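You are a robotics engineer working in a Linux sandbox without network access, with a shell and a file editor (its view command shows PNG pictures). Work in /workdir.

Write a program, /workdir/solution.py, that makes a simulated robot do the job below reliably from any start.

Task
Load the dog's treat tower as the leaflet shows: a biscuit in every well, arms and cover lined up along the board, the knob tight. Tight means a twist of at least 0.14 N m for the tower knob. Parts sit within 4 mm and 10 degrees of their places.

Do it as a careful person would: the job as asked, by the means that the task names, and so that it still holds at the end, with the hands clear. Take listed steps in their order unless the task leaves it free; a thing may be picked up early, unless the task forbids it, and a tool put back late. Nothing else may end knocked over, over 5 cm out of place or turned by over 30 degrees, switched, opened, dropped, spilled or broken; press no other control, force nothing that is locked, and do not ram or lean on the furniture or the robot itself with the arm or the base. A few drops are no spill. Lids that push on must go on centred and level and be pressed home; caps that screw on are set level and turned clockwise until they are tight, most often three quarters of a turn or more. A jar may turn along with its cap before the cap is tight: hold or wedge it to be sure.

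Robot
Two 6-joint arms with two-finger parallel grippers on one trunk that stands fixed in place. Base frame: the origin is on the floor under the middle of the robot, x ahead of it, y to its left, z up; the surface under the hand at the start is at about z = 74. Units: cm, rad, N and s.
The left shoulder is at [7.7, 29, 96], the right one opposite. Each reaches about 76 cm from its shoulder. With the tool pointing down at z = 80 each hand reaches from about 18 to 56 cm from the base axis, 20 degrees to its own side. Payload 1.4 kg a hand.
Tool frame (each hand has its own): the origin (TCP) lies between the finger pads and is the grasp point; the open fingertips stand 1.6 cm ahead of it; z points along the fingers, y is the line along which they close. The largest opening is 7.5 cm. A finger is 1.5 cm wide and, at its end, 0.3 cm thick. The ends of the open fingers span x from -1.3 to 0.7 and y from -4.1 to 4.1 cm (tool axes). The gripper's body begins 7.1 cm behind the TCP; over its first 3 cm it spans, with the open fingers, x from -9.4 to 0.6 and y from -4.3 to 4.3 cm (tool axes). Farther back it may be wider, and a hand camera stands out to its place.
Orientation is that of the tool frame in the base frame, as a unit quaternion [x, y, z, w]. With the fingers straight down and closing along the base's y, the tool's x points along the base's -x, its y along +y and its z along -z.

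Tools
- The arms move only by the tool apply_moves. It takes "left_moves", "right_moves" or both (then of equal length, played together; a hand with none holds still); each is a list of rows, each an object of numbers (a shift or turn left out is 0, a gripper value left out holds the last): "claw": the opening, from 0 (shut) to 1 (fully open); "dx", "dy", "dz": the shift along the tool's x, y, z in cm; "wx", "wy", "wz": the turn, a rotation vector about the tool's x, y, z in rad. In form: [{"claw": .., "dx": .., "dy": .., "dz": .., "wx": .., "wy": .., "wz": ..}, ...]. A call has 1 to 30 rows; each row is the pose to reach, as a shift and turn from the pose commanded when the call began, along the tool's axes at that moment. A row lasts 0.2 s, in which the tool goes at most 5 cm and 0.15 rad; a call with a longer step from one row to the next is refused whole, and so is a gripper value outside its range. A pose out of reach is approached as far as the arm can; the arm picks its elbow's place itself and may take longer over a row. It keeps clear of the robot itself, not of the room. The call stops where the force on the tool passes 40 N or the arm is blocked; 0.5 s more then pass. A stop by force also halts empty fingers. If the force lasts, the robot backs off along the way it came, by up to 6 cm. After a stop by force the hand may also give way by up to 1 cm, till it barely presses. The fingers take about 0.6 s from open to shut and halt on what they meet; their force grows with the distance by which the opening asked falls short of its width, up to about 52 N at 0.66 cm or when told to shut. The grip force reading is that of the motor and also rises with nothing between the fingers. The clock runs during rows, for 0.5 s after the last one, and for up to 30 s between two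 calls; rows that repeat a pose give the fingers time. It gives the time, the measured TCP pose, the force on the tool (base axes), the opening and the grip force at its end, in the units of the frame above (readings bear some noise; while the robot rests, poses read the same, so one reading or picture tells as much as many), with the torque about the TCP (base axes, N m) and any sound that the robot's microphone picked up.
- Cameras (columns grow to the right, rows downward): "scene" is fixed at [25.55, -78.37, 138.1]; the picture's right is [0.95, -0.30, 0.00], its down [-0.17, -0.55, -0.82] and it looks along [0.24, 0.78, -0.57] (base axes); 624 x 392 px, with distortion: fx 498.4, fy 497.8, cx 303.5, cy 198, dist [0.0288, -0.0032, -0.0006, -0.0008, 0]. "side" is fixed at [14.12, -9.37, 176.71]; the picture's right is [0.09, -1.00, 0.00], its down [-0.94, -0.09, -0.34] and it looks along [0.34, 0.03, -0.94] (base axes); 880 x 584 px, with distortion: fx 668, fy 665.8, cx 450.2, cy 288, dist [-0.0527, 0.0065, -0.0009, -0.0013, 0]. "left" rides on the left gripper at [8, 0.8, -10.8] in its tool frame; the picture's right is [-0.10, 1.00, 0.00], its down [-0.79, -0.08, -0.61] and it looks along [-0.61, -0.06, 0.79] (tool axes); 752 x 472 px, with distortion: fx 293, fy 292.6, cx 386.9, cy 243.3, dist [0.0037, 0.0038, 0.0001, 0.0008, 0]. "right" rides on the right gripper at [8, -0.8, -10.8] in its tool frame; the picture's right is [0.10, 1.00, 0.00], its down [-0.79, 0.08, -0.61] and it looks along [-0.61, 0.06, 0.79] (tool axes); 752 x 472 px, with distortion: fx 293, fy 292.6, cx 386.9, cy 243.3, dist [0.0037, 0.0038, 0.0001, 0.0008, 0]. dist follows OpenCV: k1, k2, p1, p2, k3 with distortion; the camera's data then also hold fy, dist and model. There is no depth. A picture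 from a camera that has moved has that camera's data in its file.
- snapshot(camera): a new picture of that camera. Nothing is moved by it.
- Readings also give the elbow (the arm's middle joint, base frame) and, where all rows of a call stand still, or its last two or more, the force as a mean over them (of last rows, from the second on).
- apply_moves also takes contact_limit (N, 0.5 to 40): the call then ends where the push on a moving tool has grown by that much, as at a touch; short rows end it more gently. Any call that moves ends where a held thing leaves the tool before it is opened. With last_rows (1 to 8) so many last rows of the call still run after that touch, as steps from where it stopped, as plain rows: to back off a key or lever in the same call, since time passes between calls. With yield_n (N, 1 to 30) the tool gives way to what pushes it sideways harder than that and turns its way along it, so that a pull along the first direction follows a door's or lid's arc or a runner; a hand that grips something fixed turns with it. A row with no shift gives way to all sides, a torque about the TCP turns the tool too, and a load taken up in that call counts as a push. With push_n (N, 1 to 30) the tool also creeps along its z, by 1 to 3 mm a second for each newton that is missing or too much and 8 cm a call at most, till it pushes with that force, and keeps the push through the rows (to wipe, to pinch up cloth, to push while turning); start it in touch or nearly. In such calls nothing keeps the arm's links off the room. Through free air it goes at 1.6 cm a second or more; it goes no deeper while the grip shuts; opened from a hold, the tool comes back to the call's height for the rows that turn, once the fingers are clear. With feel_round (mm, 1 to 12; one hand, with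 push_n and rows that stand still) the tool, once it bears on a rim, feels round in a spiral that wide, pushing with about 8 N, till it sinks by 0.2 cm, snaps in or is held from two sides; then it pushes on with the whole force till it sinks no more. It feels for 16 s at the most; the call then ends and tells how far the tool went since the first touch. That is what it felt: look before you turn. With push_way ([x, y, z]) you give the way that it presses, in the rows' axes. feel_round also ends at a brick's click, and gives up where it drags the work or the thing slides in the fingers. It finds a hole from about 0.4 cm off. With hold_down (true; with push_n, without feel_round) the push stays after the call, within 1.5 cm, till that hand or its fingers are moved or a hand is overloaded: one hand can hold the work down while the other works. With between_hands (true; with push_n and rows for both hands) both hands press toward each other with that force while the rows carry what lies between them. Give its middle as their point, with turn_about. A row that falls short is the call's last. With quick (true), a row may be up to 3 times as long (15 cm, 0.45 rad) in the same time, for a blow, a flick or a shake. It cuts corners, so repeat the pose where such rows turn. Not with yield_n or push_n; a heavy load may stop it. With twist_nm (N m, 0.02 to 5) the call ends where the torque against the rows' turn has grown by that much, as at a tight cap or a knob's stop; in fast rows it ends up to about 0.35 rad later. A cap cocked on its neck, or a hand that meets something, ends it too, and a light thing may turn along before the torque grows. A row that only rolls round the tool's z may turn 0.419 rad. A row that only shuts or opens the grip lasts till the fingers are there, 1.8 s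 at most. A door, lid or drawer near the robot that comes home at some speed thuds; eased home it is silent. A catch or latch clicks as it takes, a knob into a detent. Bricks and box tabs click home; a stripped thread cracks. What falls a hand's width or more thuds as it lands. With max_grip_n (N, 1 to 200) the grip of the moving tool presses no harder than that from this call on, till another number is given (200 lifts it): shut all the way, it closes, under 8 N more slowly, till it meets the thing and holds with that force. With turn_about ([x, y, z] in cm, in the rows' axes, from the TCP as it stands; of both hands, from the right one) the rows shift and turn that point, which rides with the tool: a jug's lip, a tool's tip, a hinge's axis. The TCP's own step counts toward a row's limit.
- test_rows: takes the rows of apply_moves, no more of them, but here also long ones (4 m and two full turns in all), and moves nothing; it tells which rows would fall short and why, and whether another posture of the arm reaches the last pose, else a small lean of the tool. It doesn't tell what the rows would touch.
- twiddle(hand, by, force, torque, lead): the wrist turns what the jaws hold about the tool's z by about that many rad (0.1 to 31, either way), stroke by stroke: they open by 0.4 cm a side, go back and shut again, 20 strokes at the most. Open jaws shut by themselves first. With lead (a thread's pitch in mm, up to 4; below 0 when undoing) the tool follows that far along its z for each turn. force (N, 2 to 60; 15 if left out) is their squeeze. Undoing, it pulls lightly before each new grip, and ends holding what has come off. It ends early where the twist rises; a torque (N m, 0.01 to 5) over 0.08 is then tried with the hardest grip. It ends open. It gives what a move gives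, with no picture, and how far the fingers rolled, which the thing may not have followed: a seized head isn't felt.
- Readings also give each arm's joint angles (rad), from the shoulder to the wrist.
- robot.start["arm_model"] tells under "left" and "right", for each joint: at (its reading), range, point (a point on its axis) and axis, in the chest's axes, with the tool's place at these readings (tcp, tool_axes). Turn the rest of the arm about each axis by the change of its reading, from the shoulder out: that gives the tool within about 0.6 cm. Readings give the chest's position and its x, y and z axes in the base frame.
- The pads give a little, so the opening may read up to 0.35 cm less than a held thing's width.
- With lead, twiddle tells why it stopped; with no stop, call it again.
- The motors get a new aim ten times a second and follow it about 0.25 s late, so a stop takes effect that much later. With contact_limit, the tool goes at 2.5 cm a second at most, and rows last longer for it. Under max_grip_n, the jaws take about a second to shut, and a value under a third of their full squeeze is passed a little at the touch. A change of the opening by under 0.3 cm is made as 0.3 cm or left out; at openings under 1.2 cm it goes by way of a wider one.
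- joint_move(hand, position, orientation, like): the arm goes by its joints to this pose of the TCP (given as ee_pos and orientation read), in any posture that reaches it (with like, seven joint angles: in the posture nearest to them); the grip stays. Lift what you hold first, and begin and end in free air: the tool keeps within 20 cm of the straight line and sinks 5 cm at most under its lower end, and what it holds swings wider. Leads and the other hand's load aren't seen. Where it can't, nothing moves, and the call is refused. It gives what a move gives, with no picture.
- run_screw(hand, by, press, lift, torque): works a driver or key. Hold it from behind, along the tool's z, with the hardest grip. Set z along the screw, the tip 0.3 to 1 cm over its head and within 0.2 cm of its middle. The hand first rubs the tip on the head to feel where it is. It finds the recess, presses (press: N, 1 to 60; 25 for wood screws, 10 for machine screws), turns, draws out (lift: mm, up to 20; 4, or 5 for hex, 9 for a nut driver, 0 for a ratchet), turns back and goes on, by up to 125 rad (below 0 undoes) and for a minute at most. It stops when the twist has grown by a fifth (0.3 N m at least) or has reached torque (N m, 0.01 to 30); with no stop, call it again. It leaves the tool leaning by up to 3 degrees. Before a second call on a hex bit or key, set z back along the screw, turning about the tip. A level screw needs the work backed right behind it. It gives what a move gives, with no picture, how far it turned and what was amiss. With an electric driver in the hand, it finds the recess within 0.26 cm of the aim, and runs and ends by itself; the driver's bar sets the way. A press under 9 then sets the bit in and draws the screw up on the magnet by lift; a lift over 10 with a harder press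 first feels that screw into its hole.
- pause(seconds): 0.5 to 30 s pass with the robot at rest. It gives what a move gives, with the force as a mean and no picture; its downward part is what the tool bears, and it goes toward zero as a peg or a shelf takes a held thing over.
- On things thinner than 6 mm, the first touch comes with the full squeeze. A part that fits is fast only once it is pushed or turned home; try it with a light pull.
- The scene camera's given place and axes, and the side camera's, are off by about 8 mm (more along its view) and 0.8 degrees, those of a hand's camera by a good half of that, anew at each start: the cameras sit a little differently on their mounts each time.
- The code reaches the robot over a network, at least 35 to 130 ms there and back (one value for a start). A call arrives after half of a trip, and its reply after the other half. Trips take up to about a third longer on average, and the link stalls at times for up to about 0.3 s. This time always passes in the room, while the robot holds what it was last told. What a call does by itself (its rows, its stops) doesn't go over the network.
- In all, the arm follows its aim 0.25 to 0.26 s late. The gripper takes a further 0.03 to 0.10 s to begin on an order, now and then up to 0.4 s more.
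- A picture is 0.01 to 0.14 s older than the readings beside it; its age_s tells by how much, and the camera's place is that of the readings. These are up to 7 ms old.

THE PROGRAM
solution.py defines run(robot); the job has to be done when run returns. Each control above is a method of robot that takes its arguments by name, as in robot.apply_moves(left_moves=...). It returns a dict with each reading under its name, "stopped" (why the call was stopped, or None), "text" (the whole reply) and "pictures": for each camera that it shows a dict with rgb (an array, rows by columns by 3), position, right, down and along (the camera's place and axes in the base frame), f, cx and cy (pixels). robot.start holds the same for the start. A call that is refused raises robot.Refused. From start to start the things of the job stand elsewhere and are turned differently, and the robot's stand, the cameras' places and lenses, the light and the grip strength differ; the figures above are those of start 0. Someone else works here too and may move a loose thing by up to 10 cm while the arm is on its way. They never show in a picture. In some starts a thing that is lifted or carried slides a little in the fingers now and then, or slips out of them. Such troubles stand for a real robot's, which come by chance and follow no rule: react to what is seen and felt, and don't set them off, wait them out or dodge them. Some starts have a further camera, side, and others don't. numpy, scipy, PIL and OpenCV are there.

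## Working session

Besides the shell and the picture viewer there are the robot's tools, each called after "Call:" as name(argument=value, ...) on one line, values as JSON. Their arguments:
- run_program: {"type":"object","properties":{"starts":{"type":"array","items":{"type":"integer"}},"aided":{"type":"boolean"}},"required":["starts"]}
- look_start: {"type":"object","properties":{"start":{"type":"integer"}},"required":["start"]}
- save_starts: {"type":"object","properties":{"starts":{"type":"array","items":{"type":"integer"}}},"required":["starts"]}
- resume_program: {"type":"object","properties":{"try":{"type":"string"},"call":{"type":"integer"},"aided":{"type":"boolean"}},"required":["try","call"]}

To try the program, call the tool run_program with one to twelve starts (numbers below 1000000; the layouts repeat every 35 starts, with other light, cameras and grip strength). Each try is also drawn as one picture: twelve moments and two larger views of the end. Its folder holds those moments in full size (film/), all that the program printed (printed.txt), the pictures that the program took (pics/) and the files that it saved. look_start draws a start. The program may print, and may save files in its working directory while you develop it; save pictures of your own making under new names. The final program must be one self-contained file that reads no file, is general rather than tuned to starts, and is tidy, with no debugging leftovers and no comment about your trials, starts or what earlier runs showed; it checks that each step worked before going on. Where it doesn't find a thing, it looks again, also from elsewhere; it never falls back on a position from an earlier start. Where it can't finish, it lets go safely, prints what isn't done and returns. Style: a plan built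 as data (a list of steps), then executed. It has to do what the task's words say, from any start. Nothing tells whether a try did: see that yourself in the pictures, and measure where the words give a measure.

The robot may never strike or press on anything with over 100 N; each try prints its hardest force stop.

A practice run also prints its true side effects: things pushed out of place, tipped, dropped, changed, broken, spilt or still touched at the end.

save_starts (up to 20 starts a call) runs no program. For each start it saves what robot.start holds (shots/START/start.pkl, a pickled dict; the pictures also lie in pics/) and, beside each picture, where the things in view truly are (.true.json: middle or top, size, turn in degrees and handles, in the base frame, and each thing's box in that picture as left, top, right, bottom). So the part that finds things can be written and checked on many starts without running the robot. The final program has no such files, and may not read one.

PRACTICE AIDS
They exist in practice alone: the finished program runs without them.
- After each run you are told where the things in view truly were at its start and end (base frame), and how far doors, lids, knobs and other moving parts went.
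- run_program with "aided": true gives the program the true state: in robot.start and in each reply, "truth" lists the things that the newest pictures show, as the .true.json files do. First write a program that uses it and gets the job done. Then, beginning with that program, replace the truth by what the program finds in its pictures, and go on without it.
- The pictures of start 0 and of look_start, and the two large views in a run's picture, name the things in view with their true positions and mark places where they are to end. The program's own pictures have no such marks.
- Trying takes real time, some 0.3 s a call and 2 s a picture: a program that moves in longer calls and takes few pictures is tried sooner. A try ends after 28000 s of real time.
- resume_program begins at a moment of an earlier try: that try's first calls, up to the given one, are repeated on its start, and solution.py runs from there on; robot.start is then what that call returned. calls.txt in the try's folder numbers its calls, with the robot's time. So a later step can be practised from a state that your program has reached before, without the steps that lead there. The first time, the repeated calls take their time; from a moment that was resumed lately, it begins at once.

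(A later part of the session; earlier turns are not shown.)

```bash
cd /workdir && cat src/a_head.py src/b_shapes.py src/c_vision.py
```

```text
"""Loads the dog's treat tower: arm, two biscuits (three times), cover, knob."""
from functools import lru_cache
from itertools import product

import cv2
import numpy as np
from scipy.optimize import least_squares
from scipy.spatial import ConvexHull
from scipy.spatial.transform import Rotation

# ---------------------------------------------------------------- sizes (cm)
TABLE = 74.0
BOARD_L, BOARD_W, BOARD_H, BOARD_CORNER = 28.0, 17.0, 3.25, 2.25
POST_R, POST_H, STUD_R, STUD_TOP = 0.79, 11.65, 0.38, 12.9
END_R, WAIST, WELL_AT, WELL_R, WELL_DEPTH, HOLE_R = 2.91, 4.0, 6.8, 2.0, 1.8, 0.84
ARM_H, COVER_H = 2.4, 1.4
BISCUIT_R, BISCUIT_H = 1.48, 1.43
KNOB_R, KNOB_H = 1.95, 2.35
FULL_GAP = 7.5
UP = np.array([0.0, 0.0, 1.0])
TURNS = np.radians(np.arange(0, 360, 10))


# ---------------------------------------------------------------- poses
def turn(v):
    return cv2.Rodrigues(np.asarray(v, float))[0]


def turn_vector(R):
    return Rotation.from_matrix(R).as_rotvec()


def pose(p=(0, 0, 0), R=np.eye(3)):
    T = np.eye(4)
    T[:3, :3], T[:3, 3] = R, p
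    return T


def flat(x, y, z, yaw=0.0):
    return pose((x, y, z), turn(UP * yaw))


def inverse(T):
    return pose(-T[:3, :3].T @ T[:3, 3], T[:3, :3].T)


def carry(T, points):
    return np.asarray(points, float) @ T[:3, :3].T + T[:3, 3]


def yaw_of(T):
    return np.arctan2(T[1, 0], T[0, 0])


def wrap(angle, period=2 * np.pi):
    return (angle + period / 2) % period - period / 2


def heading(yaw):
    return np.array([np.cos(yaw), np.sin(yaw), 0.0])


def length(v):
    return float(np.linalg.norm(v))


def twist(T, target):
    """The shift and the turn, in base axes, that lead from one pose to another."""
    return np.r_[target[:3, 3] - T[:3, 3], turn_vector(target[:3, :3] @ T[:3, :3].T)]


def twisted(T, step):
    return pose(T[:3, 3] + step[:3], turn(step[3:]) @ T[:3, :3])


def shifted(T, shift):
    return pose(T[:3, 3] + shift, T[:3, :3])


def tool_pose(p, yaw, tilt):
    """Fingers down, closing level, and swung by tilt toward the heading yaw."""
    return pose(p, turn(UP * yaw) @ turn([0, -tilt, 0]) @ np.diag([-1.0, 1.0, -1.0]))


# ---------------------------------------------------------------- shapes
class Solid:
    """A convex body: its faces, and points along its edges that may lie on its outline."""

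    def __init__(self, corners, spacing=0.45):
        self.corners = corners = np.asarray(corners, float)
        hull = ConvexHull(corners)
        self.planes = np.unique(hull.equations.round(6), axis=0)
        self.uppers = self.planes[self.planes[:, 2] > -0.01]
        self.middle = (corners.min(0) + corners.max(0)) / 2
        self.radius = np.linalg.norm(corners - self.middle, axis=1).max()
        rows = []
        for face, others in enumerate(hull.neighbors):
            for k, other in enumerate(others):
                one, two = hull.equations[face], hull.equations[other]
                if other > face and one[:3] @ two[:3] < 0.99999:
                    a, b = corners[np.delete(hull.simplices[face], k)]
                    n = int(np.ceil(length(b - a) / spacing))
                    rows += [np.r_[a + (b - a) * (i + 0.5) / n, (b - a) / n, one[:3], two[:3]] for i in range(n)]
        self.points, self.steps, self.face_a, self.face_b = np.split(np.array(rows), 4, axis=1)

    def outline(self, eye, gloss):
        """Points, edge steps and outward directions of the outline as seen from eye, without a top that mirrors."""
        sight = eye - self.points
        sight /= np.linalg.norm(sight, axis=1)[:, None]
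        one, two = ((sight * face).sum(1) > gloss * (face[:, 2] > 0.99) for face in (self.face_a, self.face_b))
        on = one != two
        return self.points[on], self.steps[on], (self.face_a + self.face_b)[on]

    def entry(self, eye, points, grow=0.0):
        """Where each ray from eye enters the body (1 is at its point; inf is a miss)."""
        rays = points - eye
        out = np.full(len(points), np.inf)
        near = (np.linalg.norm(np.cross(rays, self.middle - eye), axis=1)
                < (self.radius + 2 * grow + 0.1) * np.linalg.norm(rays, axis=1))
        if near.any():
            room = grow - self.planes[:, 3] - self.planes[:, :3] @ eye
            rate = rays[near] @ self.planes[:, :3].T
            rate[np.abs(rate) < 1e-9] = 1e-9
            at = room / rate
            first = np.where(rate < 0, at, 0).max(1)
            last = np.where(rate > 0, at, np.inf).min(1)
            out[near] = np.where(first < last, first, np.inf)
        return out


def circle(radius, sides=32, x=0.0):
    a = np.arange(sides) * 2 * np.pi / sides
    return np.c_[x + radius * np.cos(a), radius * np.sin(a)]


def rounded_rectangle(half_x, half_y, corner):
    a = np.linspace(0, np.pi / 2, 7)
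    quarter = np.c_[half_x - corner + corner * np.cos(a), half_y - corner + corner * np.sin(a)]
    return np.vstack([quarter * (i, j) for i in (1, -1) for j in (1, -1)])


def prism(outline, low, high, bevel):
    """An upright prism with bevelled rims; outline(inset) gives its corners."""
    rings = [(bevel, low), (0, low + bevel), (0, high - bevel), (bevel, high)]
    return Solid(np.vstack([np.c_[outline(i), np.full(len(outline(i)), z)] for i, z in rings]))


def box(xs, ys, zs):
    return Solid([(x, y, z) for x in xs for y in ys for z in zs], spacing=2.0)


class Shape:
    """Convex bodies, round holes (x, radius) in the top, the weight (N), and the slope below which the top mirrors."""

    def __init__(self, solids, height, holes=(), weight=0.0, gloss=0.0):
        self.solids, self.height, self.holes, self.weight, self.gloss = solids, height, holes, weight, gloss
        self.long = max(np.abs(solid.corners[:, 0]).max() for solid in solids) > 5

    def open_to(self, eye, points):
        """Which points are seen through a hole in the top face."""
        out = np.zeros(len(points), bool)
        for x, radius in self.holes if eye[2] > self.height + 1 else ():
            through = eye + (points - eye) * (self.height - eye[2]) / np.minimum(points[:, 2:] - eye[2], -0.1)
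            out |= ((np.hypot(through[:, 0] - x, through[:, 1]) < radius - 0.05)
                    & (np.hypot(points[:, 0] - x, points[:, 1]) < radius))
        return out

    def hole_rims(self, eye):
        """Points, edge steps and directions into the hole, for what shows of each dark opening."""
        for x, radius in self.holes if eye[2] > self.height + 1 else ():
            centre = np.array([x, 0, 0])
            way = np.c_[circle(1.0, 24), np.zeros(24)]
            rings = [(radius + HOLE_BEVEL, self.height), (radius, self.height - HOLE_BEVEL)]
            for (r, z), (r_other, z_other) in (rings, rings[::-1]):
                points = centre + way * r + UP * z
                through = eye + (points - eye) * (z_other - eye[2]) / (z - eye[2])
                on = np.linalg.norm((through - centre)[:, :2], axis=1) < r_other
                yield points[on], np.cross(UP, way[on]) * r * np.pi / 12, -way[on]


HOLE_BEVEL = 0.07
ARM_BEVEL, BOARD_BEVEL = 0.08, 0.35


def swivel_shape(height, wells, weight):
    def waist(inset):
        return np.array([(x, y * (WAIST / 2 - inset)) for x in (-WELL_AT, WELL_AT) for y in (-1, 1)])

    ends = [prism(lambda inset, x=x: circle(END_R - inset, x=x), 0, height, ARM_BEVEL) for x in (-WELL_AT, WELL_AT)]
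    holes = [(0, HOLE_R)] + [(x, WELL_R) for x in (-WELL_AT, WELL_AT) if wells]
    return Shape(ends + [prism(waist, 0, height, ARM_BEVEL)], height, holes, weight)


def make_shapes():
    return {
        "arm": swivel_shape(ARM_H, True, 0.8),
        "cover": swivel_shape(COVER_H, False, 0.6),
        "biscuit": Shape([prism(lambda i: circle(BISCUIT_R - i, 24), 0, BISCUIT_H, 0.1)], BISCUIT_H),
        "knob": Shape([prism(lambda i: circle(KNOB_R - i, 24), 0, KNOB_H, 0.04)], KNOB_H, gloss=0.33),
        "board": Shape([prism(lambda i: rounded_rectangle(BOARD_L / 2 - i, BOARD_W / 2 - i, BOARD_CORNER - i),
                              0, BOARD_H, BOARD_BEVEL)], BOARD_H),
        "post": Shape([prism(lambda i: circle(POST_R - i, 24), BOARD_H - 0.3, POST_H, 0.25),
                       prism(lambda i: circle(STUD_R - i, 16), POST_H - 0.2, STUD_TOP, 0.08)], STUD_TOP),
    }


SHAPES = make_shapes()

# A finger's sections: z, far x, near x, and its inner and outer face from the pad's plane.
FINGER = [(1.6, -0.45, 0.7, 0.0, 0.2), (0.6, -1.45, 0.7, 0.0, 0.32), (-1.25, -3.0, 0.7, 0.06, 0.66),
          (-4.85, -6.0, 0.7, 0.15, 2.12), (-5.7, -7.0, 0.7, 0.24, 2.35)]


def finger_shape(side):
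    def section(z, far, near, inner, outer):
        return [(x, side * y, z) for x in (far, near) for y in (inner, outer)]

    return Shape([Solid(section(*a) + section(*b), 0.25) for a, b in zip(FINGER, FINGER[1:])], 0.0)


FINGERS = {side: finger_shape(side) for side in (-1, 1)}
PALM = Shape([box((-9.4, 0.7), (-6.2, 6.2), (-7.1, -5.7)), box((-9.4, 0.7), (-4.6, 4.6), (-20.0, -7.1))], 0.0)


@lru_cache
def gripper_points(gap, sign):
    """Points on the underside of a gripper: those of its fingertips, and all others."""
    edges = np.vstack([solid.points[::2] for solid in FINGERS[1].solids]) + (0, gap / 2, 0)
    fingers = np.vstack([edges, edges * (1, -1, 1)])
    palm = [(x, y, -5.7) for x in np.linspace(-9.4, 0.7, 11) for y in np.linspace(-6, 6, 13)]
    flank = [(0.7, y, z) for y in np.linspace(-4.3, 4.3, 9) for z in np.linspace(-10, -6, 5)]
    wrist = [(x, y, z) for x, y in circle(3.2, 12, -4.4) for z in np.linspace(-20, -11, 7)]
    stalk = [(x, 0.7 * sign, -11.6) for x in np.linspace(-1, 7, 9)]
    cube = np.array([(x, y, z) for x in (-1, 0, 1) for y in (-1, 0, 1) for z in (-1, 0, 1)]) * 1.15
    camera = cube @ turn([0, 0.658, 0]) + (8.67, 0.7 * sign, -11.67)
    return fingers, np.vstack([palm, flank, wrist, stalk, camera])


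# ---------------------------------------------------------------- vision
class Body:
    """A pose, given in its parent's frame; how much of its outline the last fit saw, and what share of that fitted."""

    def __init__(self, name, local, shape=None, colour=None, parent=None):
        self.name, self.local, self.shape, self.colour, self.parent = name, local, shape, colour, parent
        self.seen = self.support = 0.0

    @property
    def pose(self):
        return self.local if self.parent is None else self.parent.pose @ self.local

    @property
    def place(self):
        return self.pose[:3, 3]

    def chain(self):
        return [self] + (self.parent.chain() if self.parent else [])


# Hue and its spread (degrees), and the range of saturation, of each colour.
COLOURS = {"blue": (215, 22, 0.25, 1.0), "green": (115, 32, 0.22, 1.0), "yellow": (47, 9, 0.63, 1.0),
           "white": (40, 40, 0.0, 0.42), "red": (5, 13, 0.5, 1.0), "biscuit": (28, 7, 0.5, 0.85),
           "wood": (33, 8, 0.42, 0.78), "teal": (175, 60, 0.12, 1.0)}
GREY = np.array([1.04, 1.03, 0.93])  # the tint of greys under the warm light for which these colours hold
GLOSSY = ("blue", "green", "yellow")  # seen at a low angle, these tops mirror the room, so their edges count less


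def colour_cast(rgb):
    """How a camera tints its pictures, judged by what is nearly grey in one."""
    pixels = rgb.reshape(-1, 3) + 1.0
    greys = pixels[(np.ptp(pixels, axis=1) < 0.42 * pixels.max(1)) & (pixels.max(1) < 250)]
    return (greys / greys.mean(1)[:, None]).mean(0) / GREY


def likeness(rgb, colour):
    """How well each colour fits a named one, from 0 to 1."""
    hsv = cv2.cvtColor(np.ascontiguousarray(rgb, np.float32).reshape(1, -1, 3), cv2.COLOR_RGB2HSV)
    hue, saturation, value = np.moveaxis(hsv.reshape(rgb.shape), -1, 0)
    if colour == "dark":
        return np.clip((0.6 - value) / 0.15, 0, 1) * np.clip((1.1 - saturation) / 0.6, 0, 1)
    if colour == "steel":
        return np.clip((0.65 - saturation) / 0.3, 0.1, 1)
    middle, spread, low, high = COLOURS[colour]
    off = np.maximum(low - saturation, saturation - high).clip(0) / 0.08
    tint = np.abs(wrap(hue - middle, 360)) / spread * (np.clip((saturation - 0.1) / 0.3, 0, 1) if low == 0 else 1)
    return np.exp(-0.5 * tint ** 4 - 0.5 * off ** 2) * np.clip(value / 0.08, 0, 1)


class View:
    """A picture, the camera that took it, and the parts of its hand that are in the way."""

    def __init__(self, picture, camera, blockers=()):
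        self.rgb = cv2.GaussianBlur((picture["rgb"] / (255 * picture["cast"])).astype(np.float32), (0, 0), 0.7)
        self.focus = np.array([picture["f"], picture.get("fy", picture["f"])])
        self.centre = np.array([picture["cx"], picture["cy"]]) + PIXEL_OFFSET
        self.dist = picture.get("dist", np.zeros(5))
        self.size = np.array(self.rgb.shape[1::-1])
        self.camera, self.blockers, self.likeness = camera, list(blockers), {}

    def project(self, points):
        """Pixels of points in the base frame, and whether they lie in the picture."""
        q = carry(inverse(self.camera.pose), points)
        x, y = (q[:, :2] / np.maximum(q[:, 2:], 0.1)).clip(-2, 2).T
        k1, k2, p1, p2, k3 = self.dist
        r = x * x + y * y
        radial = 1 + r * (k1 + r * (k2 + r * k3))
        pixels = np.c_[x * radial + 2 * p1 * x * y + p2 * (r + 2 * x * x),
                       y * radial + p1 * (r + 2 * y * y) + 2 * p2 * x * y] * self.focus + self.centre
        return pixels, (q[:, 2] > 1.5) & (pixels > 3).all(1) & (pixels < self.size - 4).all(1)

    def slopes(self, points):
        """How the pixels change with the points: one 2 x 3 matrix each."""
        R = self.camera.pose[:3, :3]
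        q = (points - self.camera.place) @ R
        S = np.zeros((len(q), 2, 3))
        S[:, 0, 0] = S[:, 1, 1] = 1
        S[:, :, 2] = -q[:, :2] / q[:, 2:]
        return (S * self.focus[:, None] / q[:, 2, None, None]) @ R.T

    def colours(self, pixels):
        pixels = pixels.astype(np.float32)
        return cv2.remap(self.rgb, pixels[..., 0], pixels[..., 1], cv2.INTER_LINEAR, borderMode=cv2.BORDER_REPLICATE)

    def hidden(self, points, bodies, grow=0.0):
        """Which points have one of the bodies in front of them."""
        out = np.zeros(len(points), bool)
        for body in bodies:
            back = inverse(body.pose)
            eye, local = carry(back, self.camera.place), carry(back, points)
            behind = np.zeros(len(points), bool)
            for solid in body.shape.solids:
                behind |= solid.entry(eye, local, grow if body.colour in ("dark", None) else -0.03) < 0.995
            out |= behind & ~body.shape.open_to(eye, local)
        return out

    def covered(self, bodies, grow):
        """A mask of the pixels that show one of the bodies."""
        mask = np.zeros(self.rgb.shape[:2], np.uint8)
        for body in bodies:
            for solid in body.shape.solids:
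                points = carry(body.pose, solid.points)
                points = points[carry(inverse(self.camera.pose), points)[:, 2] > 1]
                if len(points) > 2:
                    cv2.fillConvexPoly(mask, cv2.convexHull(self.project(points)[0].astype(np.int32)), 1)
        return cv2.dilate(mask, np.ones((2 * grow + 1,) * 2, np.uint8))


PIXEL_OFFSET = -0.5


def camera_pose(picture):
    axes = np.c_[picture["right"], picture["down"], picture["along"]]
    return pose(picture["position"], Rotation.from_matrix(axes).as_matrix())


class Edges:
    """The visible outline of one body in one view, and the picture's edges across it."""
    STEP = 0.5

    def __init__(self, view, body, others, reach):
        self.view, self.body = view, body
        T = body.pose
        eye = carry(inverse(T), view.camera.place)
        groups = []
        for solid in body.shape.solids:
            points, steps, outward = solid.outline(eye, body.shape.gloss)
            free = np.ones(len(points), bool)
            for other in body.shape.solids:
                if other is not solid:
                    free &= np.isinf(other.entry(eye, points, -0.005))
            groups.append(np.c_[points, steps, outward, np.zeros(len(points))][free])
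        groups += [np.c_[np.hstack(rim), np.ones(len(rim[0]))] for rim in body.shape.hole_rims(eye)]
        rows = np.vstack(groups)
        rows = rows[view.project(carry(T, rows[:, :3]))[1]]
        rows = rows[~view.hidden(carry(T, rows[:, :3]), others, 0.12)]
        self.points, self.rim = rows[:, :3], rows[:, 9] > 0
        self.count = len(rows)
        if self.count:
            world = carry(T, self.points)
            S = view.slopes(world)
            along = np.einsum("nij,nj->ni", S, rows[:, 3:6] @ T[:3, :3].T)
            size = np.linalg.norm(along, axis=1) + 1e-9
            normal = np.c_[along[:, 1], -along[:, 0]] / size[:, None]
            outward = np.einsum("nij,nj->ni", S, rows[:, 6:9] @ T[:3, :3].T)
            self.normal = normal * np.where((normal * outward).sum(1) < 0, -1, 1)[:, None]
            slope = (eye[2] - self.points[:, 2]) / np.linalg.norm(eye - self.points, axis=1)
            grazed = (np.abs(self.points[:, 2] - body.shape.height) < 0.1) & (slope > 0) & (body.colour in GLOSSY)
            self.weight = np.minimum(size, 6.0) / 6.0 * np.where(grazed, np.clip(slope / 0.35, 0.3, 1), 1)
            self.origin = view.project(world)[0]
            self.offsets = np.arange(-reach, reach + 0.1, self.STEP)
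            self.score = self.edge_score(reach)

    def edge_score(self, reach):
        """Along each normal: how much the picture looks like the body's edge, and where that edge lies."""
        pad = 6
        along = np.arange(-reach - pad * self.STEP, reach + pad * self.STEP + 0.1, self.STEP)
        rgb = self.view.colours(self.origin[:, None] + self.normal[:, None] * along[None, :, None])
        like = likeness(rgb, self.body.colour)
        n = len(self.offsets)

        def at(values, k):
            return values[:, pad + k:pad + k + n]

        level = np.maximum(at(rgb, -4), at(rgb, 4)).max(2) + 0.05
        change = np.linalg.norm(at(rgb, 1) - at(rgb, -1), axis=2)
        contrast = np.linalg.norm(at(rgb, 3) - at(rgb, -3), axis=2) / level
        darker = (at(rgb, -4) - at(rgb, 4)).max(2) / level
        inside, outside = at(like, -5), at(like, 5)
        if self.body.colour == "blue":  # in the light that the board throws back, it turns dull
            inside = np.maximum(inside, 0.7 * likeness(at(rgb, -5), "teal"))
        if self.body.colour in ("dark", "white"):
            sign = -1 if self.body.colour == "dark" else 1
            outside = outside * np.clip(1 - sign * (at(rgb, -5) - at(rgb, 5)).mean(2) / level / 0.2, 0, 1)
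        kind = np.where(self.rim[:, None], np.clip(darker / 0.2, 0, 1) * (0.3 + 0.7 * inside),
                        (0.05 + 0.95 * inside) * (1 - 0.8 * outside))
        before, after = np.roll(change, 1, 1), np.roll(change, -1, 1)
        peak = (change >= before) & (change > after)
        peak[:, [0, -1]] = False
        bend = np.minimum(before - 2 * change + after, -1e-9)
        self.where = self.offsets + self.STEP * (0.5 * (before - after) / bend).clip(-0.5, 0.5)
        return peak * kind * np.clip((contrast - 0.03) / 0.15, 0, 1)

    def misses(self, width):
        """For each point: how far its likeliest edge lies, and how much that edge counts."""
        world = carry(self.body.pose, self.points)
        moved = ((self.view.project(world)[0] - self.origin) * self.normal).sum(1)
        apart = self.where - moved[:, None]
        worth = self.score / (1 + (apart / width) ** 2) ** 2
        best = worth.argmax(1)
        rows = np.arange(self.count)
        return world, apart[rows, best], worth[rows, best] * self.weight


def outlines(shown, blockers, reach):
    found = [Edges(view, body, [b for b in {*bodies, *blockers, *view.blockers} if b is not body], reach)
             for view, bodies in shown.items() for body in bodies]
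    return [edges for edges in found if edges.count >= 4]


def fit(shown, doubts, blockers=(), reach=17):
    """Lays the bodies that each view shows on its edges, by moving each doubted pose along its own six axes."""
    nodes = list(doubts)
    slot = {node: slice(6 * i, 6 * i + 6) for i, node in enumerate(nodes)}
    start = [node.local for node in nodes]
    stiffness = np.concatenate([np.maximum(doubts[node], 1e-5) ** -2.0 for node in nodes])
    for stage, widths in ((reach, np.array([12, 9, 7, 5]) * reach / 18), (9, (5, 4, 3, 2.2)), (4, (2, 1.5, 1.2, 1.2))):
        sets = outlines(shown, blockers, stage)
        for width in widths:
            H = np.diag(stiffness)
            away = [inverse(a) @ node.local for a, node in zip(start, nodes)]
            g = -stiffness * np.concatenate([np.r_[d[:3, 3], turn_vector(d[:3, :3])] for d in away])
            for e in sets:
                world, miss, weight = e.misses(width)
                pull = np.einsum("ni,nij->nj", e.normal, e.view.slopes(world))
                J = np.zeros((e.count, len(g)))
                for sign, chain in ((1, e.body.chain()), (-1, e.view.camera.chain())):
                    for node in slot.keys() & chain:
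                        R, levers = node.pose[:3, :3], world - node.place
                        J[:, slot[node]] += sign * np.c_[pull @ R, np.cross(levers, pull) @ R]
                weight = weight / (0.7 * width) ** 2
                H += J.T @ (J * weight[:, None])
                g += J.T @ (miss * weight)
            step = np.linalg.solve(H, g)
            for node in nodes:
                s = step[slot[node]]
                node.local = node.local @ pose(s[:3], turn(s[3:]))
    for body in {body for group in shown.values() for body in group}:
        own = [e for e in sets if e.body is body]
        body.seen = sum(e.weight.sum() for e in own)
        body.support = sum(e.misses(2.0)[2].sum() for e in own) / (body.seen + 1e-9)
    return sets


def merit(bodies):
    """The share of several bodies' outlines that fitted."""
    return sum(body.support * body.seen for body in bodies) / (sum(body.seen for body in bodies) + 1e-9)


# The table as a grid of cells, for searches and for heights.
CELL, CORNER, CELLS = 0.4, np.array([10.0, -68.0]), (210, 340)
GRID = np.c_[np.indices(CELLS).reshape(2, -1).T * CELL + CORNER, np.zeros(CELLS[0] * CELLS[1])]


def footprint(shape, yaw, grow):
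    """The cells, around a middle one, that a shape stands on."""
    half = int((max(np.abs(solid.corners[:, :2]).max() for solid in shape.solids) * 1.2 + 2) / CELL)
    mask = np.zeros((2 * half + 1,) * 2, np.uint8)
    for solid in shape.solids:
        corners = carry(flat(0, 0, 0, yaw), solid.corners)[:, 1::-1] / CELL + half
        cv2.fillConvexPoly(mask, cv2.convexHull((corners * 16).astype(np.int32)), 1, shift=4)
    change = cv2.dilate if grow > 0 else cv2.erode
    return change(mask, disc(abs(grow))).astype(np.float32)


def disc(cells):
    return cv2.getStructuringElement(cv2.MORPH_ELLIPSE, (2 * cells + 1,) * 2)


def sightings(view, body, blockers, count, floor=TABLE):
    """The likeliest poses, with their scores, at which a thing of this shape and colour lies in a view."""
    if body.colour not in view.likeness:
        view.likeness[body.colour] = likeness(view.rgb, body.colour)
    like, shown = view.likeness[body.colour], 1 - view.covered([*blockers, *view.blockers], 3)
    filled, valid = np.ones(len(GRID), np.float32), np.ones(len(GRID), np.float32)
    for z in (0.25, body.shape.height - 0.15):
        pixels, inside = view.project(GRID + UP * (floor + z))
        at = tuple(np.where(inside[:, None], pixels + 0.5, 0).astype(int).T[::-1])
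        valid *= inside * shown[at]
        value = like[at]
        if body.colour == "white" and valid.any():
            light = view.rgb.max(2)[at]
            value = value * np.clip((light / np.median(light[valid > 0]) - 1.12) / 0.2, 0, 1)
        filled = np.minimum(filled, value)
    filled, valid = (filled * valid).reshape(CELLS).astype(np.float32), valid.reshape(CELLS)
    yaws = np.radians(np.arange(0, 180, 6)) if body.shape.long else [0.0]
    scores = []
    for yaw in yaws:
        inner = footprint(body.shape, yaw, -1)
        ring = footprint(body.shape, yaw, 4) - footprint(body.shape, yaw, 1)
        scores.append(cv2.filter2D(filled + 0.25 * (1 - valid), -1, inner / inner.sum())
                      - 1.5 * cv2.filter2D(filled, -1, ring / ring.sum()))
    best, which = np.max(scores, 0), np.argmax(scores, 0).ravel()
    peaks = np.flatnonzero((best >= cv2.dilate(best, disc(6))) & (best > 0.35))
    peaks = peaks[np.argsort(-best.ravel()[peaks])[:count]]
    return [(flat(*GRID[i, :2], floor, yaws[which[i]]), float(best.ravel()[i])) for i in peaks]
```

```bash
cd /workdir && cat src/d_arm.py src/e_hand.py
```

```text
# ---------------------------------------------------------------- kinematics
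def cross(a, b):
    return np.array([a[1] * b[2] - a[2] * b[1], a[2] * b[0] - a[0] * b[2], a[0] * b[1] - a[1] * b[0]])


def angle_about(axis, a, b):
    """The turn about an axis that leads from one direction to another."""
    return np.arctan2(axis @ cross(a, b), a @ b - (a @ axis) * (b @ axis))


class Chain:
    """The six moving joints of one arm: swing, shoulder, elbow, and the wrist's pitch, yaw and roll."""

    def __init__(self, start, side):
        model = start["arm_model"][side]
        chest = pose(start["chest position"], np.array(start["chest axes"]).T)
        self.moving = [i for i, (low, high) in enumerate(model["range"]) if high > low]
        self.rest = np.array(model["at"])[self.moving]
        self.low, self.high = np.array(model["range"])[self.moving].T
        self.points = p = carry(chest, np.array(model["point"])[self.moving])
        axes = np.array(model["axis"])[self.moving] @ chest[:3, :3].T
        self.axes = a = axes / np.linalg.norm(axes, axis=1)[:, None]
        self.tool = chest @ pose(model["tcp"], Rotation.from_matrix(np.array(model["tool_axes"]).T).as_matrix())
        self.wrist = p[5] + a[5] * ((p[4] - p[5]) @ a[5])

    def links(self, q):
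        """How each link has moved from its rest."""
        T, out = np.eye(4), []
        for point, axis, angle in zip(self.points, self.axes, q - self.rest):
            R = turn(axis * angle)
            T = T @ pose(point - R @ point, R)
            out.append(T)
        return np.array(out)

    def forward(self, q):
        return self.links(q)[-1] @ self.tool

    def joints(self, q):
        """The tool's pose, and each joint's place and axis."""
        links = self.links(q)
        places = np.einsum("nij,nj->ni", links[:, :3, :3], self.points) + links[:, :3, 3]
        return links[-1] @ self.tool, places, np.einsum("nij,nj->ni", links[:, :3, :3], self.axes)

    def jacobian(self, q):
        T, places, axes = self.joints(q)
        return T, np.vstack([np.cross(axes, T[:3, 3] - places).T, axes.T])

    def solve(self, target):
        """The joint angles for a pose, elbow up; the arm stretches toward one that is too far."""
        p, a = self.points, self.axes
        motion = target @ inverse(self.tool)
        wrist = carry(motion, self.wrist)
        swing = angle_about(a[0], self.wrist - p[0], wrist - p[0])
        back = turn(-swing * a[0])
        wrist, R = back @ (wrist - p[0]) + p[0], back @ motion[:3, :3]
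        along = R @ a[5]
        sideways = a[1] * np.sign(cross(a[4], a[5]) @ a[1])
        yaw = np.arcsin(np.clip(along @ sideways, -1, 1)) - np.arcsin(a[5] @ sideways)
        yawed = turn(a[4] * yaw)
        pitch = angle_about(a[1], yawed @ a[5], along)
        pitched = turn(a[1] * pitch)
        roll = angle_about(a[5], a[4], (pitched @ yawed).T @ R @ a[4])
        span = wrist - pitched @ (self.wrist - p[3]) - p[1]
        upper, fore = p[2] - p[1], p[3] - p[2]
        bend = np.arccos(np.clip((span @ span - upper @ upper - fore @ fore) / (2 * length(upper) * length(fore)), -1, 1))
        elbow = bend - angle_about(a[1], upper, fore)
        shoulder = angle_about(a[1], upper + turn(a[1] * elbow) @ fore, span)
        return self.rest + [swing, shoulder, elbow, pitch - shoulder - elbow, yaw, roll]

    def room(self, q):
        """How far the joints are from their stops, and the elbow from being straight."""
        return min((q - self.low).min(), (self.high - q).min(), (q[2] - STRAIGHT) / 2)


STRAIGHT = 0.34


# ---------------------------------------------------------------- motion
# For each joint: stiffness (N cm/rad), half the band in which friction holds it, how far it sags,
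# half its backlash, and the scatter of a small step (rad).
STIFFNESS = np.array([8000, 8000, 8000, 1000, 1000, 1000.0])
FRICTION = np.array([0.007, 0.027, 0.015, 0.017, 0.014, 0.014])
SAG = np.array([0, 0.006, 0.003, 0.0015, 0.001, 0])
BACKLASH = np.array([0.001, 0, 0, 0, 0.0025, 0.0015])
SCATTER = np.array([0.0012, 0.004, 0.005, 0.003, 0.0015, 0.0015])
LEAD = {1: FRICTION - SAG, -1: -FRICTION - SAG}  # how far the aim has to be ahead of a joint, either way
LEAD_DOUBT = 0.5 * FRICTION + 0.004


class Trouble(Exception):
    """A step didn't go as planned."""


def between(a, b, shift=4.0, angle=0.12):
    """Poses on the straight way from a to b, no more than so far apart."""
    step = twist(a, b)
    n = max(1, int(np.ceil(max(length(step[:3]) / shift, length(step[3:]) / angle))))
    return [twisted(a, step * (i + 1) / n) for i in range(n)]


def eased(a, b, shift=4.0, angle=0.12):
    """The same way, slowing down toward its end."""
    step = twist(a, b)
    n = int(np.ceil(1.5 * max(length(step[:3]) / shift, length(step[3:]) / angle))) + 2
    t = (np.arange(n) + 1) / n
    return [twisted(a, step * k) for k in t * t * (3 - 2 * t)]


def gripper(tool, gap):
    """The two fingers and the palm."""
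    fingers = [Body("finger", pose((0, s * gap / 2, 0)), FINGERS[s], "dark", tool) for s in (-1, 1)]
    return fingers + [Body("palm", pose(), PALM, None, tool)]


class Hand:
    """One arm: where its tool truly is, and moves that allow for its soft, sticking joints."""

    def __init__(self, robot, side):
        self.robot, self.side, self.sign = robot, side, 1 if side == "left" else -1
        self.chain = Chain(robot.start, side)
        self.base = self.chain.points[0] * (1, 1, 0)
        self.errors, self.offset, self.shift, self.fix = np.zeros(9), np.zeros(6), np.zeros(3), np.zeros(6)
        self.lead = dict(LEAD)
        self.links = self.chain.rest
        self.held, self.mishaps = None, []
        self.tool = Body("tool", pose())
        self.mount = inverse(self.reading(robot.start)) @ camera_pose(robot.start["pictures"][side])
        self.camera = Body("camera", self.mount, parent=self.tool)
        self.cast = colour_cast(robot.start["pictures"][side]["rgb"])
        self.read(robot.start)
        self.home, self.aim, self.adrift = self.motors, self.chain.forward(self.motors), True

    def reading(self, reply):
        return pose(reply[self.side + "_ee_pos"], Rotation.from_quat(reply[self.side + "_orientation"]).as_matrix())

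    def read(self, reply):
        """Takes over the readings; the tool's place refines the coarse joint angles."""
        q = np.array(reply[self.side + "_joint angles"])[self.chain.moving]
        T, J = self.chain.jacobian(q)
        weighed = J.T * np.repeat([1 / 0.02, 1 / 0.0015], 3) ** 2
        self.motors = q + np.linalg.solve(weighed @ J + np.eye(6) / 0.0008 ** 2, weighed @ twist(T, self.reading(reply)))
        self.links = np.clip(self.links, self.motors - BACKLASH, self.motors + BACKLASH)
        self.gap, self.squeeze = reply[self.side + "_finger_gap"], reply[self.side + "_grip_force"]
        self.torque = reply[self.side + "_wrist_torque"]
        self.tool.local = twisted(self.modelled(), self.fix)

    def adjust(self, errors):
        """Sets the joints' offsets and a shift. Those of the wrist leave the tool's place at the start as it was read."""
        self.errors, self.offset = errors, errors[:6]
        turned = self.chain.forward(self.home + self.offset * (0, 0, 0, 1, 1, 1))
        self.shift = twist(turned, self.chain.forward(self.home))[:3] + errors[6:]
        self.forget()

    def forget(self):
        """Drops the correction from the last picture, which holds only nearby."""
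        self.fix = np.zeros(6)
        self.tool.local = self.modelled()

    def modelled(self, links=None):
        return shifted(self.chain.forward((self.links if links is None else links) + self.offset), self.shift)

    def angles(self, T):
        return self.chain.solve(shifted(twisted(T, -self.fix), -self.shift)) - self.offset

    def room(self, T):
        return self.chain.room(self.angles(T))

    def reach(self, T):
        """The room to expect at a pose. At full stretch the shift adds no reach, and takes only half as much away."""
        out = heading(self.outward(T[:3, 3]))
        gain = self.shift @ out
        return self.chain.room(self.chain.solve(shifted(T, out * max(gain, gain / 2) - self.shift)) - self.offset)

    def outward(self, p):
        return np.arctan2(p[1] - self.base[1], p[0] - self.base[0])

    def picture(self):
        return dict(self.robot.snapshot(camera=self.side)["pictures"][self.side], cast=self.cast)

    def bend(self, q, force=(0, 0, 0)):
        """How far the aim must lead the joints to bear what is held, and to push with a force."""
        T, J = self.chain.jacobian(q)
        wrench = np.r_[force, 0, 0, 0.0]
        if self.held:
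            lift = UP * self.held.shape.weight
            wrench += np.r_[lift, cross(T[:3, :3] @ self.held.local[:3, 3], lift)]
        return J.T @ wrench / STIFFNESS

    def centred(self, q):
        """The aim at which friction holds the motors at q most surely."""
        return q + (self.lead[1] + self.lead[-1]) / 2 + self.bend(q)

    def synchronise(self):
        """In free air, makes the commanded pose known again by commanding the present one."""
        aim = self.chain.forward(self.centred(self.motors))
        reply = self.robot.joint_move(hand=self.side, position=aim[:3, 3].tolist(),
                                      orientation=Rotation.from_matrix(aim[:3, :3]).as_quat().tolist())
        self.aim, self.adrift = aim, False
        self.read(reply)

    def send(self, aims, gap=None):
        """Commands joint angles, a row each, and with them an opening."""
        rows, last = [], self.aim
        for q in aims:
            T = self.chain.forward(np.clip(q, self.chain.low, self.chain.high))
            rows += between(last, T, 4.8, 0.14)
            last = T
        for first in range(0, len(rows), 30):
            moves = []
            for T in rows[first:first + 30]:
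                step = inverse(self.aim) @ T
                numbers = np.r_[step[:3, 3], turn_vector(step[:3, :3])].tolist()
                moves.append(dict(zip(("dx", "dy", "dz", "wx", "wy", "wz"), numbers)))
                if gap is not None:
                    moves[-1]["claw"] = gap / FULL_GAP
            if not self.command(moves, T):
                raise Trouble(f"the {self.side} hand fell short")

    def command(self, moves, aim):
        """Plays rows that end at an aim; says whether that was within reach."""
        reply = self.robot.apply_moves(**{self.side + "_moves": moves})
        self.aim = self.reading(reply) if reply["stopped"] else aim
        self.read(reply)
        if self.held and "left the tool" in (reply["stopped"] or ""):
            self.lose()
        if short := "out of reach" in reply["text"]:
            self.aim, self.adrift = self.chain.forward(self.centred(self.motors)), True
        if reply["stopped"]:
            raise Trouble(reply["stopped"])
        return not short

    def lose(self):
        self.held.lose()
        self.held = None

    def aims(self, path, force=(0, 0, 0)):
        """Aims that lead each joint along a path by its friction and its backlash."""
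        trail, slack, out = self.links, self.motors - self.links, []
        for q in path:
            trail = np.clip(trail, q - 0.002, q + 0.002)
            way = np.where(np.abs(q - trail) > 0.001, np.sign(q - trail), 0)
            slack = np.where(way, way * BACKLASH, slack)
            lead = (self.lead[1] * (1 + way) + self.lead[-1] * (1 - way)) / 2
            out.append(q + slack + lead + self.bend(q, force))
        return out, way, q + slack

    def run(self, path, gap=None, free=True):
        """Follows a path of joint angles; in free air, learns each joint's lead from where it stops."""
        before = self.motors
        aims, way, motors = self.aims(path)
        aims += [aims[-1], self.centred(motors)]
        self.links = path[-1]
        self.send(aims, gap)
        if free and not self.adrift:
            short = np.clip(motors - self.motors, -0.012, 0.012)
            rate = np.where(np.abs(motors - before) > 0.015, 0.4, 0.15)
            for s in (1, -1):
                lead = self.lead[s] + short * rate * np.where(way == s, 1, 0.3 * np.abs(way))
                self.lead[s] = np.clip(lead, LEAD[s] - LEAD_DOUBT, LEAD[s] + LEAD_DOUBT)

    def follow(self, poses, gap=None, free=True):
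        path = [self.angles(T) for T in poses]
        if min(self.chain.room(q) for q in path) < min(-0.04, self.chain.room(self.links) - 0.02):
            raise Trouble(f"the {self.side} hand doesn't reach that far")
        self.run(path, gap, free)

    def move(self, target, free=True, pace=4.0):
        self.follow(eased(self.tool.pose, target, pace), free=free)

    def settle(self, target, across=0.1, height=0.2, angle=0.025, body=None, tries=6):
        """Small steps, by the joints that make them best, till the tool or what it holds is at a pose."""
        body = body or self.tool
        allowed = np.array([across, across, height, angle, angle, 1.5 * angle])
        for attempt in range(tries + 1):
            miss = twist(body.pose, target) / allowed
            if max(length(miss[:2]), abs(miss[2]), length(miss[3:5]), abs(miss[5])) < 1:
                return True
            if attempt < tries:
                T, J = self.chain.jacobian(self.links + self.offset)
                J[:3] += np.cross(J[3:].T, body.place - self.tool.place).T
                self.run([self.links + surest_step(J / allowed[:, None], miss)] * 2)
        return False

    def dip(self, depth, sway=0.0):
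        """Goes down, or up, by the shoulder alone, which presses only lightly; then sways to both sides."""
        J = self.chain.jacobian(self.links + self.offset)[1]
        steps = [(0.0, k * depth) for k in np.linspace(0.15, 1, 7)]
        steps += [(sway * np.sin(phase), depth) for phase in np.linspace(0, 2 * np.pi, 23 if sway else 1)]
        path = [self.links + (aside / length(J[:3, 0]), -down / J[2, 1], 0, 0, 0, 0) for aside, down in steps]
        aims = self.aims(path, -UP * (depth > 0))[0]
        self.links = path[-1]
        self.send(aims)

    def grip(self, gap):
        """Opens or shuts the fingers where they are."""
        for _ in range(3):
            before = self.gap
            self.command([{"claw": gap / FULL_GAP}], self.aim)
            if abs(self.gap - gap) < 0.15 or abs(self.gap - before) < 0.05:
                break

    def grip_lightly(self, width):
        """Holds a brittle thing with a few newtons.

        Asked for much less than the thing's width, the gripper may squeeze fully. So it is asked for a change
        of about 0.25 cm; it makes that as 0.3 cm, which ends just inside the width.
        """
        self.grip(width + 0.16)
        self.grip(width - 0.05)

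    def rehearse(self, width):
        """Tries the light grip in free air. Where the gripper leaves its last step out, a full shut resets it."""
        for _ in range(5):
            self.grip_lightly(width)
            if self.gap < width:
                break
            self.grip(0.0)


def surest_step(J, miss):
    """The joint steps that leave the least miss, counting the scatter of each joint that is moved."""
    best, least = None, np.inf
    for choice in range(1, 64):
        moved = (choice >> np.arange(6)) & 1 > 0
        step = np.zeros(6)
        step[moved] = np.linalg.solve(J[:, moved].T @ J[:, moved] + 100 * np.eye(moved.sum()), J[:, moved].T @ miss)
        left = length(miss - J @ step) ** 2 + ((J * SCATTER)[:, moved] ** 2).sum()
        if left < least and np.abs(step[moved]).min() > 0.0012:
            best, least = step, left
    return np.zeros(6) if best is None else best
```

```bash
cd /workdir && cat src/f_scene.py
```

```text
# ---------------------------------------------------------------- the scene
# Places for the left hand (the right one mirrors them): x, y, z, heading and tilt in degrees, opening.
PARK = (32, 36, 100, 0, 10, FULL_GAP)
LOOKOUTS = [(38, 14, 101, -20, 5, 0.0), (46, 10, 99, -25, 18, FULL_GAP), (52, 17, 94, -30, 36, 3.0),
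            (49, 34, 99, 0, 18, 0.0), PARK]
LYING = np.array([1, 1, 0, 0, 0, 0.08])
HAND_DOUBT = np.array([0.3, 0.3, 0.3, 0.007, 0.007, 0.007])
ERROR_DOUBT = np.repeat([0.006, 0.05, 0.35], 3)
HAND_MISSES = [(x, y, z) for x in (-1.2, 0, 1.2) for y in (-1.0, 0, 1.0) for z in (-0.7, 0)]
MOUNT_MISSES = sorted(((0.7 * i, 0.7 * j, 0) for i in range(-2, 3) for j in range(-2, 3)), key=length)
PLAIN = 0.27  # the share of its outline that has to fit for a thing to count as seen
SYMMETRY = {"board": 2, "arm": 2, "cover": 2, "biscuit": 24, "knob": 24}


def station(hand, place):
    """The tool's true pose when the readings tell of this place."""
    x, y, z, yaw, tilt, _ = place
    return hand.modelled(hand.chain.solve(tool_pose((x, y * hand.sign, z), np.radians(yaw) * hand.sign, np.radians(tilt))))


class Thing(Body):
    """A part of the job. Its parent is the tool that holds it or the part it sits on; on the table it has none."""

    def __init__(self, name, kind, colour):
        super().__init__(name, pose(), SHAPES[kind], colour)
        self.kind, self.known, self.laid = kind, False, self.local

    @property
    def held(self):
        return self.parent is not None and self.parent.name == "tool"

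    def lay(self, T, parent=None):
        self.parent, self.known = parent, True
        self.local = self.laid = T if parent is None else inverse(parent.pose) @ T

    def lose(self):
        """Notes that it is gone from its place, and has to be looked for."""
        self.local, self.parent, self.known = flat(*self.place[:2], TABLE, yaw_of(self.pose)), None, False

    def face(self, yaw):
        """Renames its axes, so that x points as nearly to a heading as its symmetry allows."""
        off = yaw - yaw_of(self.pose)
        self.local = self.local @ flat(0, 0, 0, off - wrap(off, 2 * np.pi / SYMMETRY[self.kind]))

    def leeway(self):
        """How far a picture may correct its pose. The board is held firmest, as the hands go by it."""
        if self.parent is None:
            shift = 0.12 if self.kind == "board" else 0.25
            return np.array([shift, shift, 0, 0, 0, 0.03 * self.shape.long])
        if self.kind == "biscuit":
            return np.array([0.18, 0.2, 0.4, 0, 0, 0] if self.held else [0.3, 0.3, 0.2, 0, 0, 0])
        if self.held:
            return np.array([0.5, 0.2, 0.4, 0.02, 0.09, 0.02])
        return np.array([0, 0, 0.1 * (self.kind == "knob"), 0, 0, 0.08])

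    def guesses(self):
        """Where else it may be, after a slide in the fingers or a turn on the post."""
        if not self.shape.long:
            return [self.local @ pose(UP * z) for z in (-0.5, -1.0) if self.held]
        if self.held:
            return [self.local @ pose((x, 0, z), turn([0, pitch, 0])) for x in (-1, 0, 1) for z in (0, -0.6)
                    for pitch in (-0.3, -0.15, 0, 0.15, 0.3)]
        return [self.local @ flat(0, 0, 0, yaw) for yaw in TURNS[:18]]


class Shot(View):
    """A hand's picture that keeps its own copy of the hand, so that the hand may move on."""

    def __init__(self, hand, picture):
        self.hand, self.picture, self.links, self.gap = hand, picture, hand.links, hand.gap
        self.tool = Body("tool", hand.tool.pose)
        super().__init__(picture, Body("camera", hand.camera.local, parent=self.tool), gripper(self.tool, hand.gap))

    def reset(self):
        self.tool.local, self.camera.local = self.hand.modelled(self.links), self.hand.camera.local


def fit_mount(hand, shots):
    """Finds from the fingers' outlines where the camera sits on the hand; returns the share of them that fitted."""
    camera = Body("camera", pose())
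    tool = Body("tool", pose(), parent=camera)
    views = [View(shot.picture, camera, gripper(tool, shot.gap)) for shot in shots]
    shown, most = {view: view.blockers[:2] for view in views}, 0.0
    for miss in MOUNT_MISSES:
        tool.local = shifted(inverse(hand.mount), miss)
        fit(shown, {tool: np.repeat([0.5, 0.006], 3)}, reach=18)
        if (share := merit(sum(shown.values(), []))) > most + 0.02:
            hand.camera.local, most = inverse(tool.local), share
    return most


def fit_errors(hands, board, seen):
    """Finds the arms' errors from tool poses seen relative to the board; returns the board's pose."""
    doubt = np.tile(ERROR_DOUBT, 2)

    def misses(x):
        for hand, errors in zip(hands, x[3:].reshape(2, -1)):
            hand.adjust(errors)
        rows = [twist(shot.hand.modelled(shot.links), flat(x[0], x[1], TABLE, x[2]) @ T) for shot, T in seen.items()]
        return np.r_[(np.array(rows) / np.repeat([0.2, 0.006], 3)).ravel(), x[3:] / doubt]

    start = np.r_[board.place[:2], yaw_of(board.pose), hands[0].errors, hands[1].errors]
    most = np.r_[np.full(3, np.inf), 4 * doubt]
    x = least_squares(misses, start, bounds=(-most, most), loss="soft_l1", x_scale=np.r_[1, 1, 0.02, doubt]).x
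    misses(x)
    return flat(x[0], x[1], TABLE, x[2])


class Scene:
    """The hands and the things of the job, as the hand cameras have seen them."""

    def __init__(self, robot):
        self.robot = robot
        self.hands = [Hand(robot, "left"), Hand(robot, "right")]
        self.board = Thing("board", "board", "wood")
        self.post = Body("post", pose(), SHAPES["post"], "steel", self.board)
        self.parts = {name: Thing(name, kind, colour) for name, kind, colour in (
            ("blue arm", "arm", "blue"), ("yellow arm", "arm", "yellow"), ("green arm", "arm", "green"),
            ("cover", "cover", "white"), ("knob", "knob", "red"))}
        self.biscuits = [Thing("biscuit", "biscuit", "biscuit") for _ in range(6)]
        self.things = [self.board, *self.parts.values(), *self.biscuits]

    def bodies(self, *without):
        """What is known to be on the table or in a hand, but for some things and all that sits on them."""
        known = [thing for thing in self.things if thing.known and not set(without) & set(thing.chain())]
        return known + [self.post] * (self.board in known)

    def stack(self):
        """The arms and the cover that are on the post."""
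        return [part for part in self.parts.values() if part.parent is self.board and part.shape.long]

    def tower(self):
        return [self.board, self.post, *self.stack()]

    def top(self):
        """The height of the stack's top above the table."""
        return BOARD_H + sum(part.shape.height for part in self.stack())

    def in_well(self, arm, end):
        return next((b for b in self.biscuits if b.parent is arm and b.local[0, 3] * end > 0), None)

    def board_in(self, shot):
        """The tool's pose relative to the board, if the shot shows the board well."""
        board = Thing("board", "board", "wood")
        shown = {shot: [board, Body("post", pose(), SHAPES["post"], "steel", board)]}
        shot.reset()
        spots = [T for T, _ in sightings(shot, board, [], 2)]
        for T in [self.board.pose] * self.board.known + [T @ flat(0, 0, 0, yaw) for yaw in TURNS[:18:3] for T in spots]:
            shot.reset()
            board.lay(T)
            for _ in range(4):
                fit(shown, {board: LYING * 2, shot.tool: HAND_DOUBT * 6}, reach=18)
            if board.support > 0.5 and board.seen > 40:
                if not self.board.known:
                    self.board.lay(board.pose)
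                board.face(yaw_of(self.board.pose))
                return inverse(board.pose) @ shot.tool.pose
        return None

    def calibrate(self, shots):
        """Finds the cameras' mounts, the arms' errors and all things; says whether the shots agree."""
        for thing in self.things:
            thing.known = False
        if any(fit_mount(hand, [shot for shot in shots if shot.hand is hand]) < 0.45 for hand in self.hands):
            return False
        for _ in range(2):
            seen = {shot: T for shot in shots if (T := self.board_in(shot)) is not None}
            if len({shot.hand for shot in seen}) < 2:
                return False
            self.board.lay(fit_errors(self.hands, self.board, seen))
        for shot in shots:
            shot.reset()
        for doubt in (HAND_DOUBT, HAND_DOUBT * 3):
            self.refine(shots, self.things, doubt, reach=14)
            self.locate([thing for thing in self.things if not thing.known], shots)
        edges = self.refine(shots, self.things, HAND_DOUBT * 3, reach=14)
        if any(e.misses(2.0)[2].sum() < 0.45 * e.weight.sum() for e in edges if e.body is self.board and e.weight.sum() > 30):
            return False
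        back = inverse(self.board.pose)
        change = fit_errors(self.hands, self.board, {shot: back @ shot.tool.pose for shot in shots}) @ back
        for thing in self.things:
            thing.local = change @ thing.local
        return True

    def seats(self, thing):
        """The poses on the tower, each with its parent, into which a thing may have fallen from where it was lost."""
        if thing.kind == "biscuit":
            seats = [(arm.pose @ flat(end * WELL_AT, 0, ARM_H - WELL_DEPTH), arm) for arm in self.stack()[-1:]
                     for end in (1, -1) if not self.in_well(arm, end)]
        elif thing.kind == "knob":
            seats = [(self.board.pose @ flat(0, 0, STUD_TOP - 0.3), self.board)]
        else:
            seats = [(flat(*self.board.place[:2], TABLE + self.top(), yaw_of(thing.pose) + aside), self.board)
                     for aside in (0, -0.2, 0.2)]
        return [(T, parent) for T, parent in seats if self.board.known and length(twist(T, thing.pose)[:2]) < 3]

    def spots(self, thing, views, count):
        """The likeliest poses of a loose thing: on the table or, if it was lost above them, on the board or the stack."""
        others = self.bodies()
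        found = [s for view in views for s in sightings(view, thing, others, count)]
        if clearance(thing.place, [self.board]) < 0:
            for floor in [self.board, *self.stack()[-1:]]:
                height = floor.place[2] + floor.shape.height
                beside = [body for body in others if body.place[2] + body.shape.height > height + 0.1]
                found += [(T, score) for view in views for T, score in sightings(view, thing, beside, count, height)
                          if clearance(T[:3, 3] - 0.3 * UP, [floor]) < 0]
        spots = []
        for T, _ in sorted(found, key=lambda s: -s[1]):
            if all(length(twist(T, other) * (1, 1, 1, 8, 8, 8)) > 1.2 for other in spots):
                spots.append(T)
        return spots[:count + 8]

    def bears_out(self, thing, T, parent, views):
        """Whether the views show a thing at or near a pose; if so, it is known to be there."""
        was = thing.local
        thing.lay(T, parent)
        thing.face(yaw_of(was))
        shown = [body for body in self.bodies() if thing in body.chain()]
        fit({view: shown for view in views}, {thing: thing.leeway() if parent else LYING}, self.bodies(), reach=14)
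        if thing.support < 0.45 or thing.seen < 4 or not parent and clearance(thing.place + UP, self.bodies(thing)) < 0.8:
            thing.local, thing.parent, thing.known = was, None, False
        return thing.known

    def locate(self, things, views, within=np.inf):
        """Searches the views for things that are missing, within a distance of where each was."""
        for thing in things:
            thing.known = False
        for thing in things:
            any(self.bears_out(thing, T, parent, views) for T, parent in self.seats(thing))
        for colour in dict.fromkeys(thing.colour for thing in things if not thing.known):
            wanted = [thing for thing in things if thing.colour == colour and not thing.known]
            for T in self.spots(wanted[0], views, len(wanted) + 2):
                if wanted and length(twist(T, wanted[0].pose)[:2]) < within and self.bears_out(wanted[0], T, None, views):
                    wanted.pop(0)

    def refine(self, views, aimed_at=(), doubt=HAND_DOUBT, reach=17):
        """Fits the hands and the known things. Only what the views are aimed at, and bear out, keeps its new pose."""
        before = {thing: thing.local for thing in self.things if thing.known}
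        doubts = {view.camera.parent: doubt for view in views} | {thing: thing.leeway() for thing in before}
        edges = fit({view: self.bodies() for view in views}, doubts, reach=reach)
        if merit(self.tower()) > self.board.support:
            self.board.support, self.board.seen = merit(self.tower()), sum(body.seen for body in self.tower())
        for thing, local in before.items():
            if thing.support < PLAIN or thing.seen < 4 or not set(aimed_at) & set(thing.chain()):
                thing.local = local
        return edges

    def reconsider(self, view, wanted, node, doubt, guesses, bodies):
        """Where some bodies fit badly, tries other poses for a hand or a thing, and keeps one that is clearly better."""
        if merit(bodies) < 0.42:
            best, most = node.local, merit(bodies) + 0.13
            for node.local in guesses:
                fit({view: bodies}, {node: doubt}, self.bodies())
                if merit(bodies) > most and sum(body.seen for body in bodies) > 8:
                    best, most = node.local, merit(bodies)
            node.local = best
            self.refine([view], wanted)

    def look(self, hand, *wanted):
        """Corrects a hand and the wanted things from a picture, and searches it for what has been moved."""
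        view, start, held = View(hand.picture(), hand.camera, gripper(hand.tool, hand.gap)), hand.tool.local, hand.held
        if held in self.biscuits:
            held.local = held.laid
        self.refine([view], wanted)
        if held in wanted:
            self.reconsider(view, wanted, held, held.leeway(), held.guesses(), [held])
        if wanted:
            guesses = [shifted(start, miss) for miss in HAND_MISSES]
            self.reconsider(view, wanted, hand.tool, HAND_DOUBT, guesses, self.bodies(hand.tool))
        odd = [thing for thing in self.things[1:] if thing.parent is None and (
            thing in wanted and not (thing.known and thing.support > 0.5)
            or thing.known and thing.seen > 12 and thing.support < 0.2)]
        if odd:
            hand.tool.local = start if set(odd) & set(wanted) else hand.tool.local
            for thing in odd:
                local, support = thing.local, thing.support * thing.known
                self.locate([thing], [view], within=13.0)
                if support > max(PLAIN, thing.support * thing.known - 0.05):
                    thing.lay(local)
            self.refine([view], wanted)
        for part in self.stack():
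            if part in wanted and self.board.known and part.seen > 8:
                self.reconsider(view, wanted, part, part.leeway(), part.guesses(), [part])
        hand.fix = twist(hand.modelled(), hand.tool.pose)
        for thing in wanted:
            felt = thing is held and thing.kind == "biscuit" and hand.squeeze > 0.6
            if not thing.known or thing.support < PLAIN and not felt:
                thing.known = thing.parent is not None and not thing.held
                raise Trouble(f"the {thing.name} isn't where it was")
```

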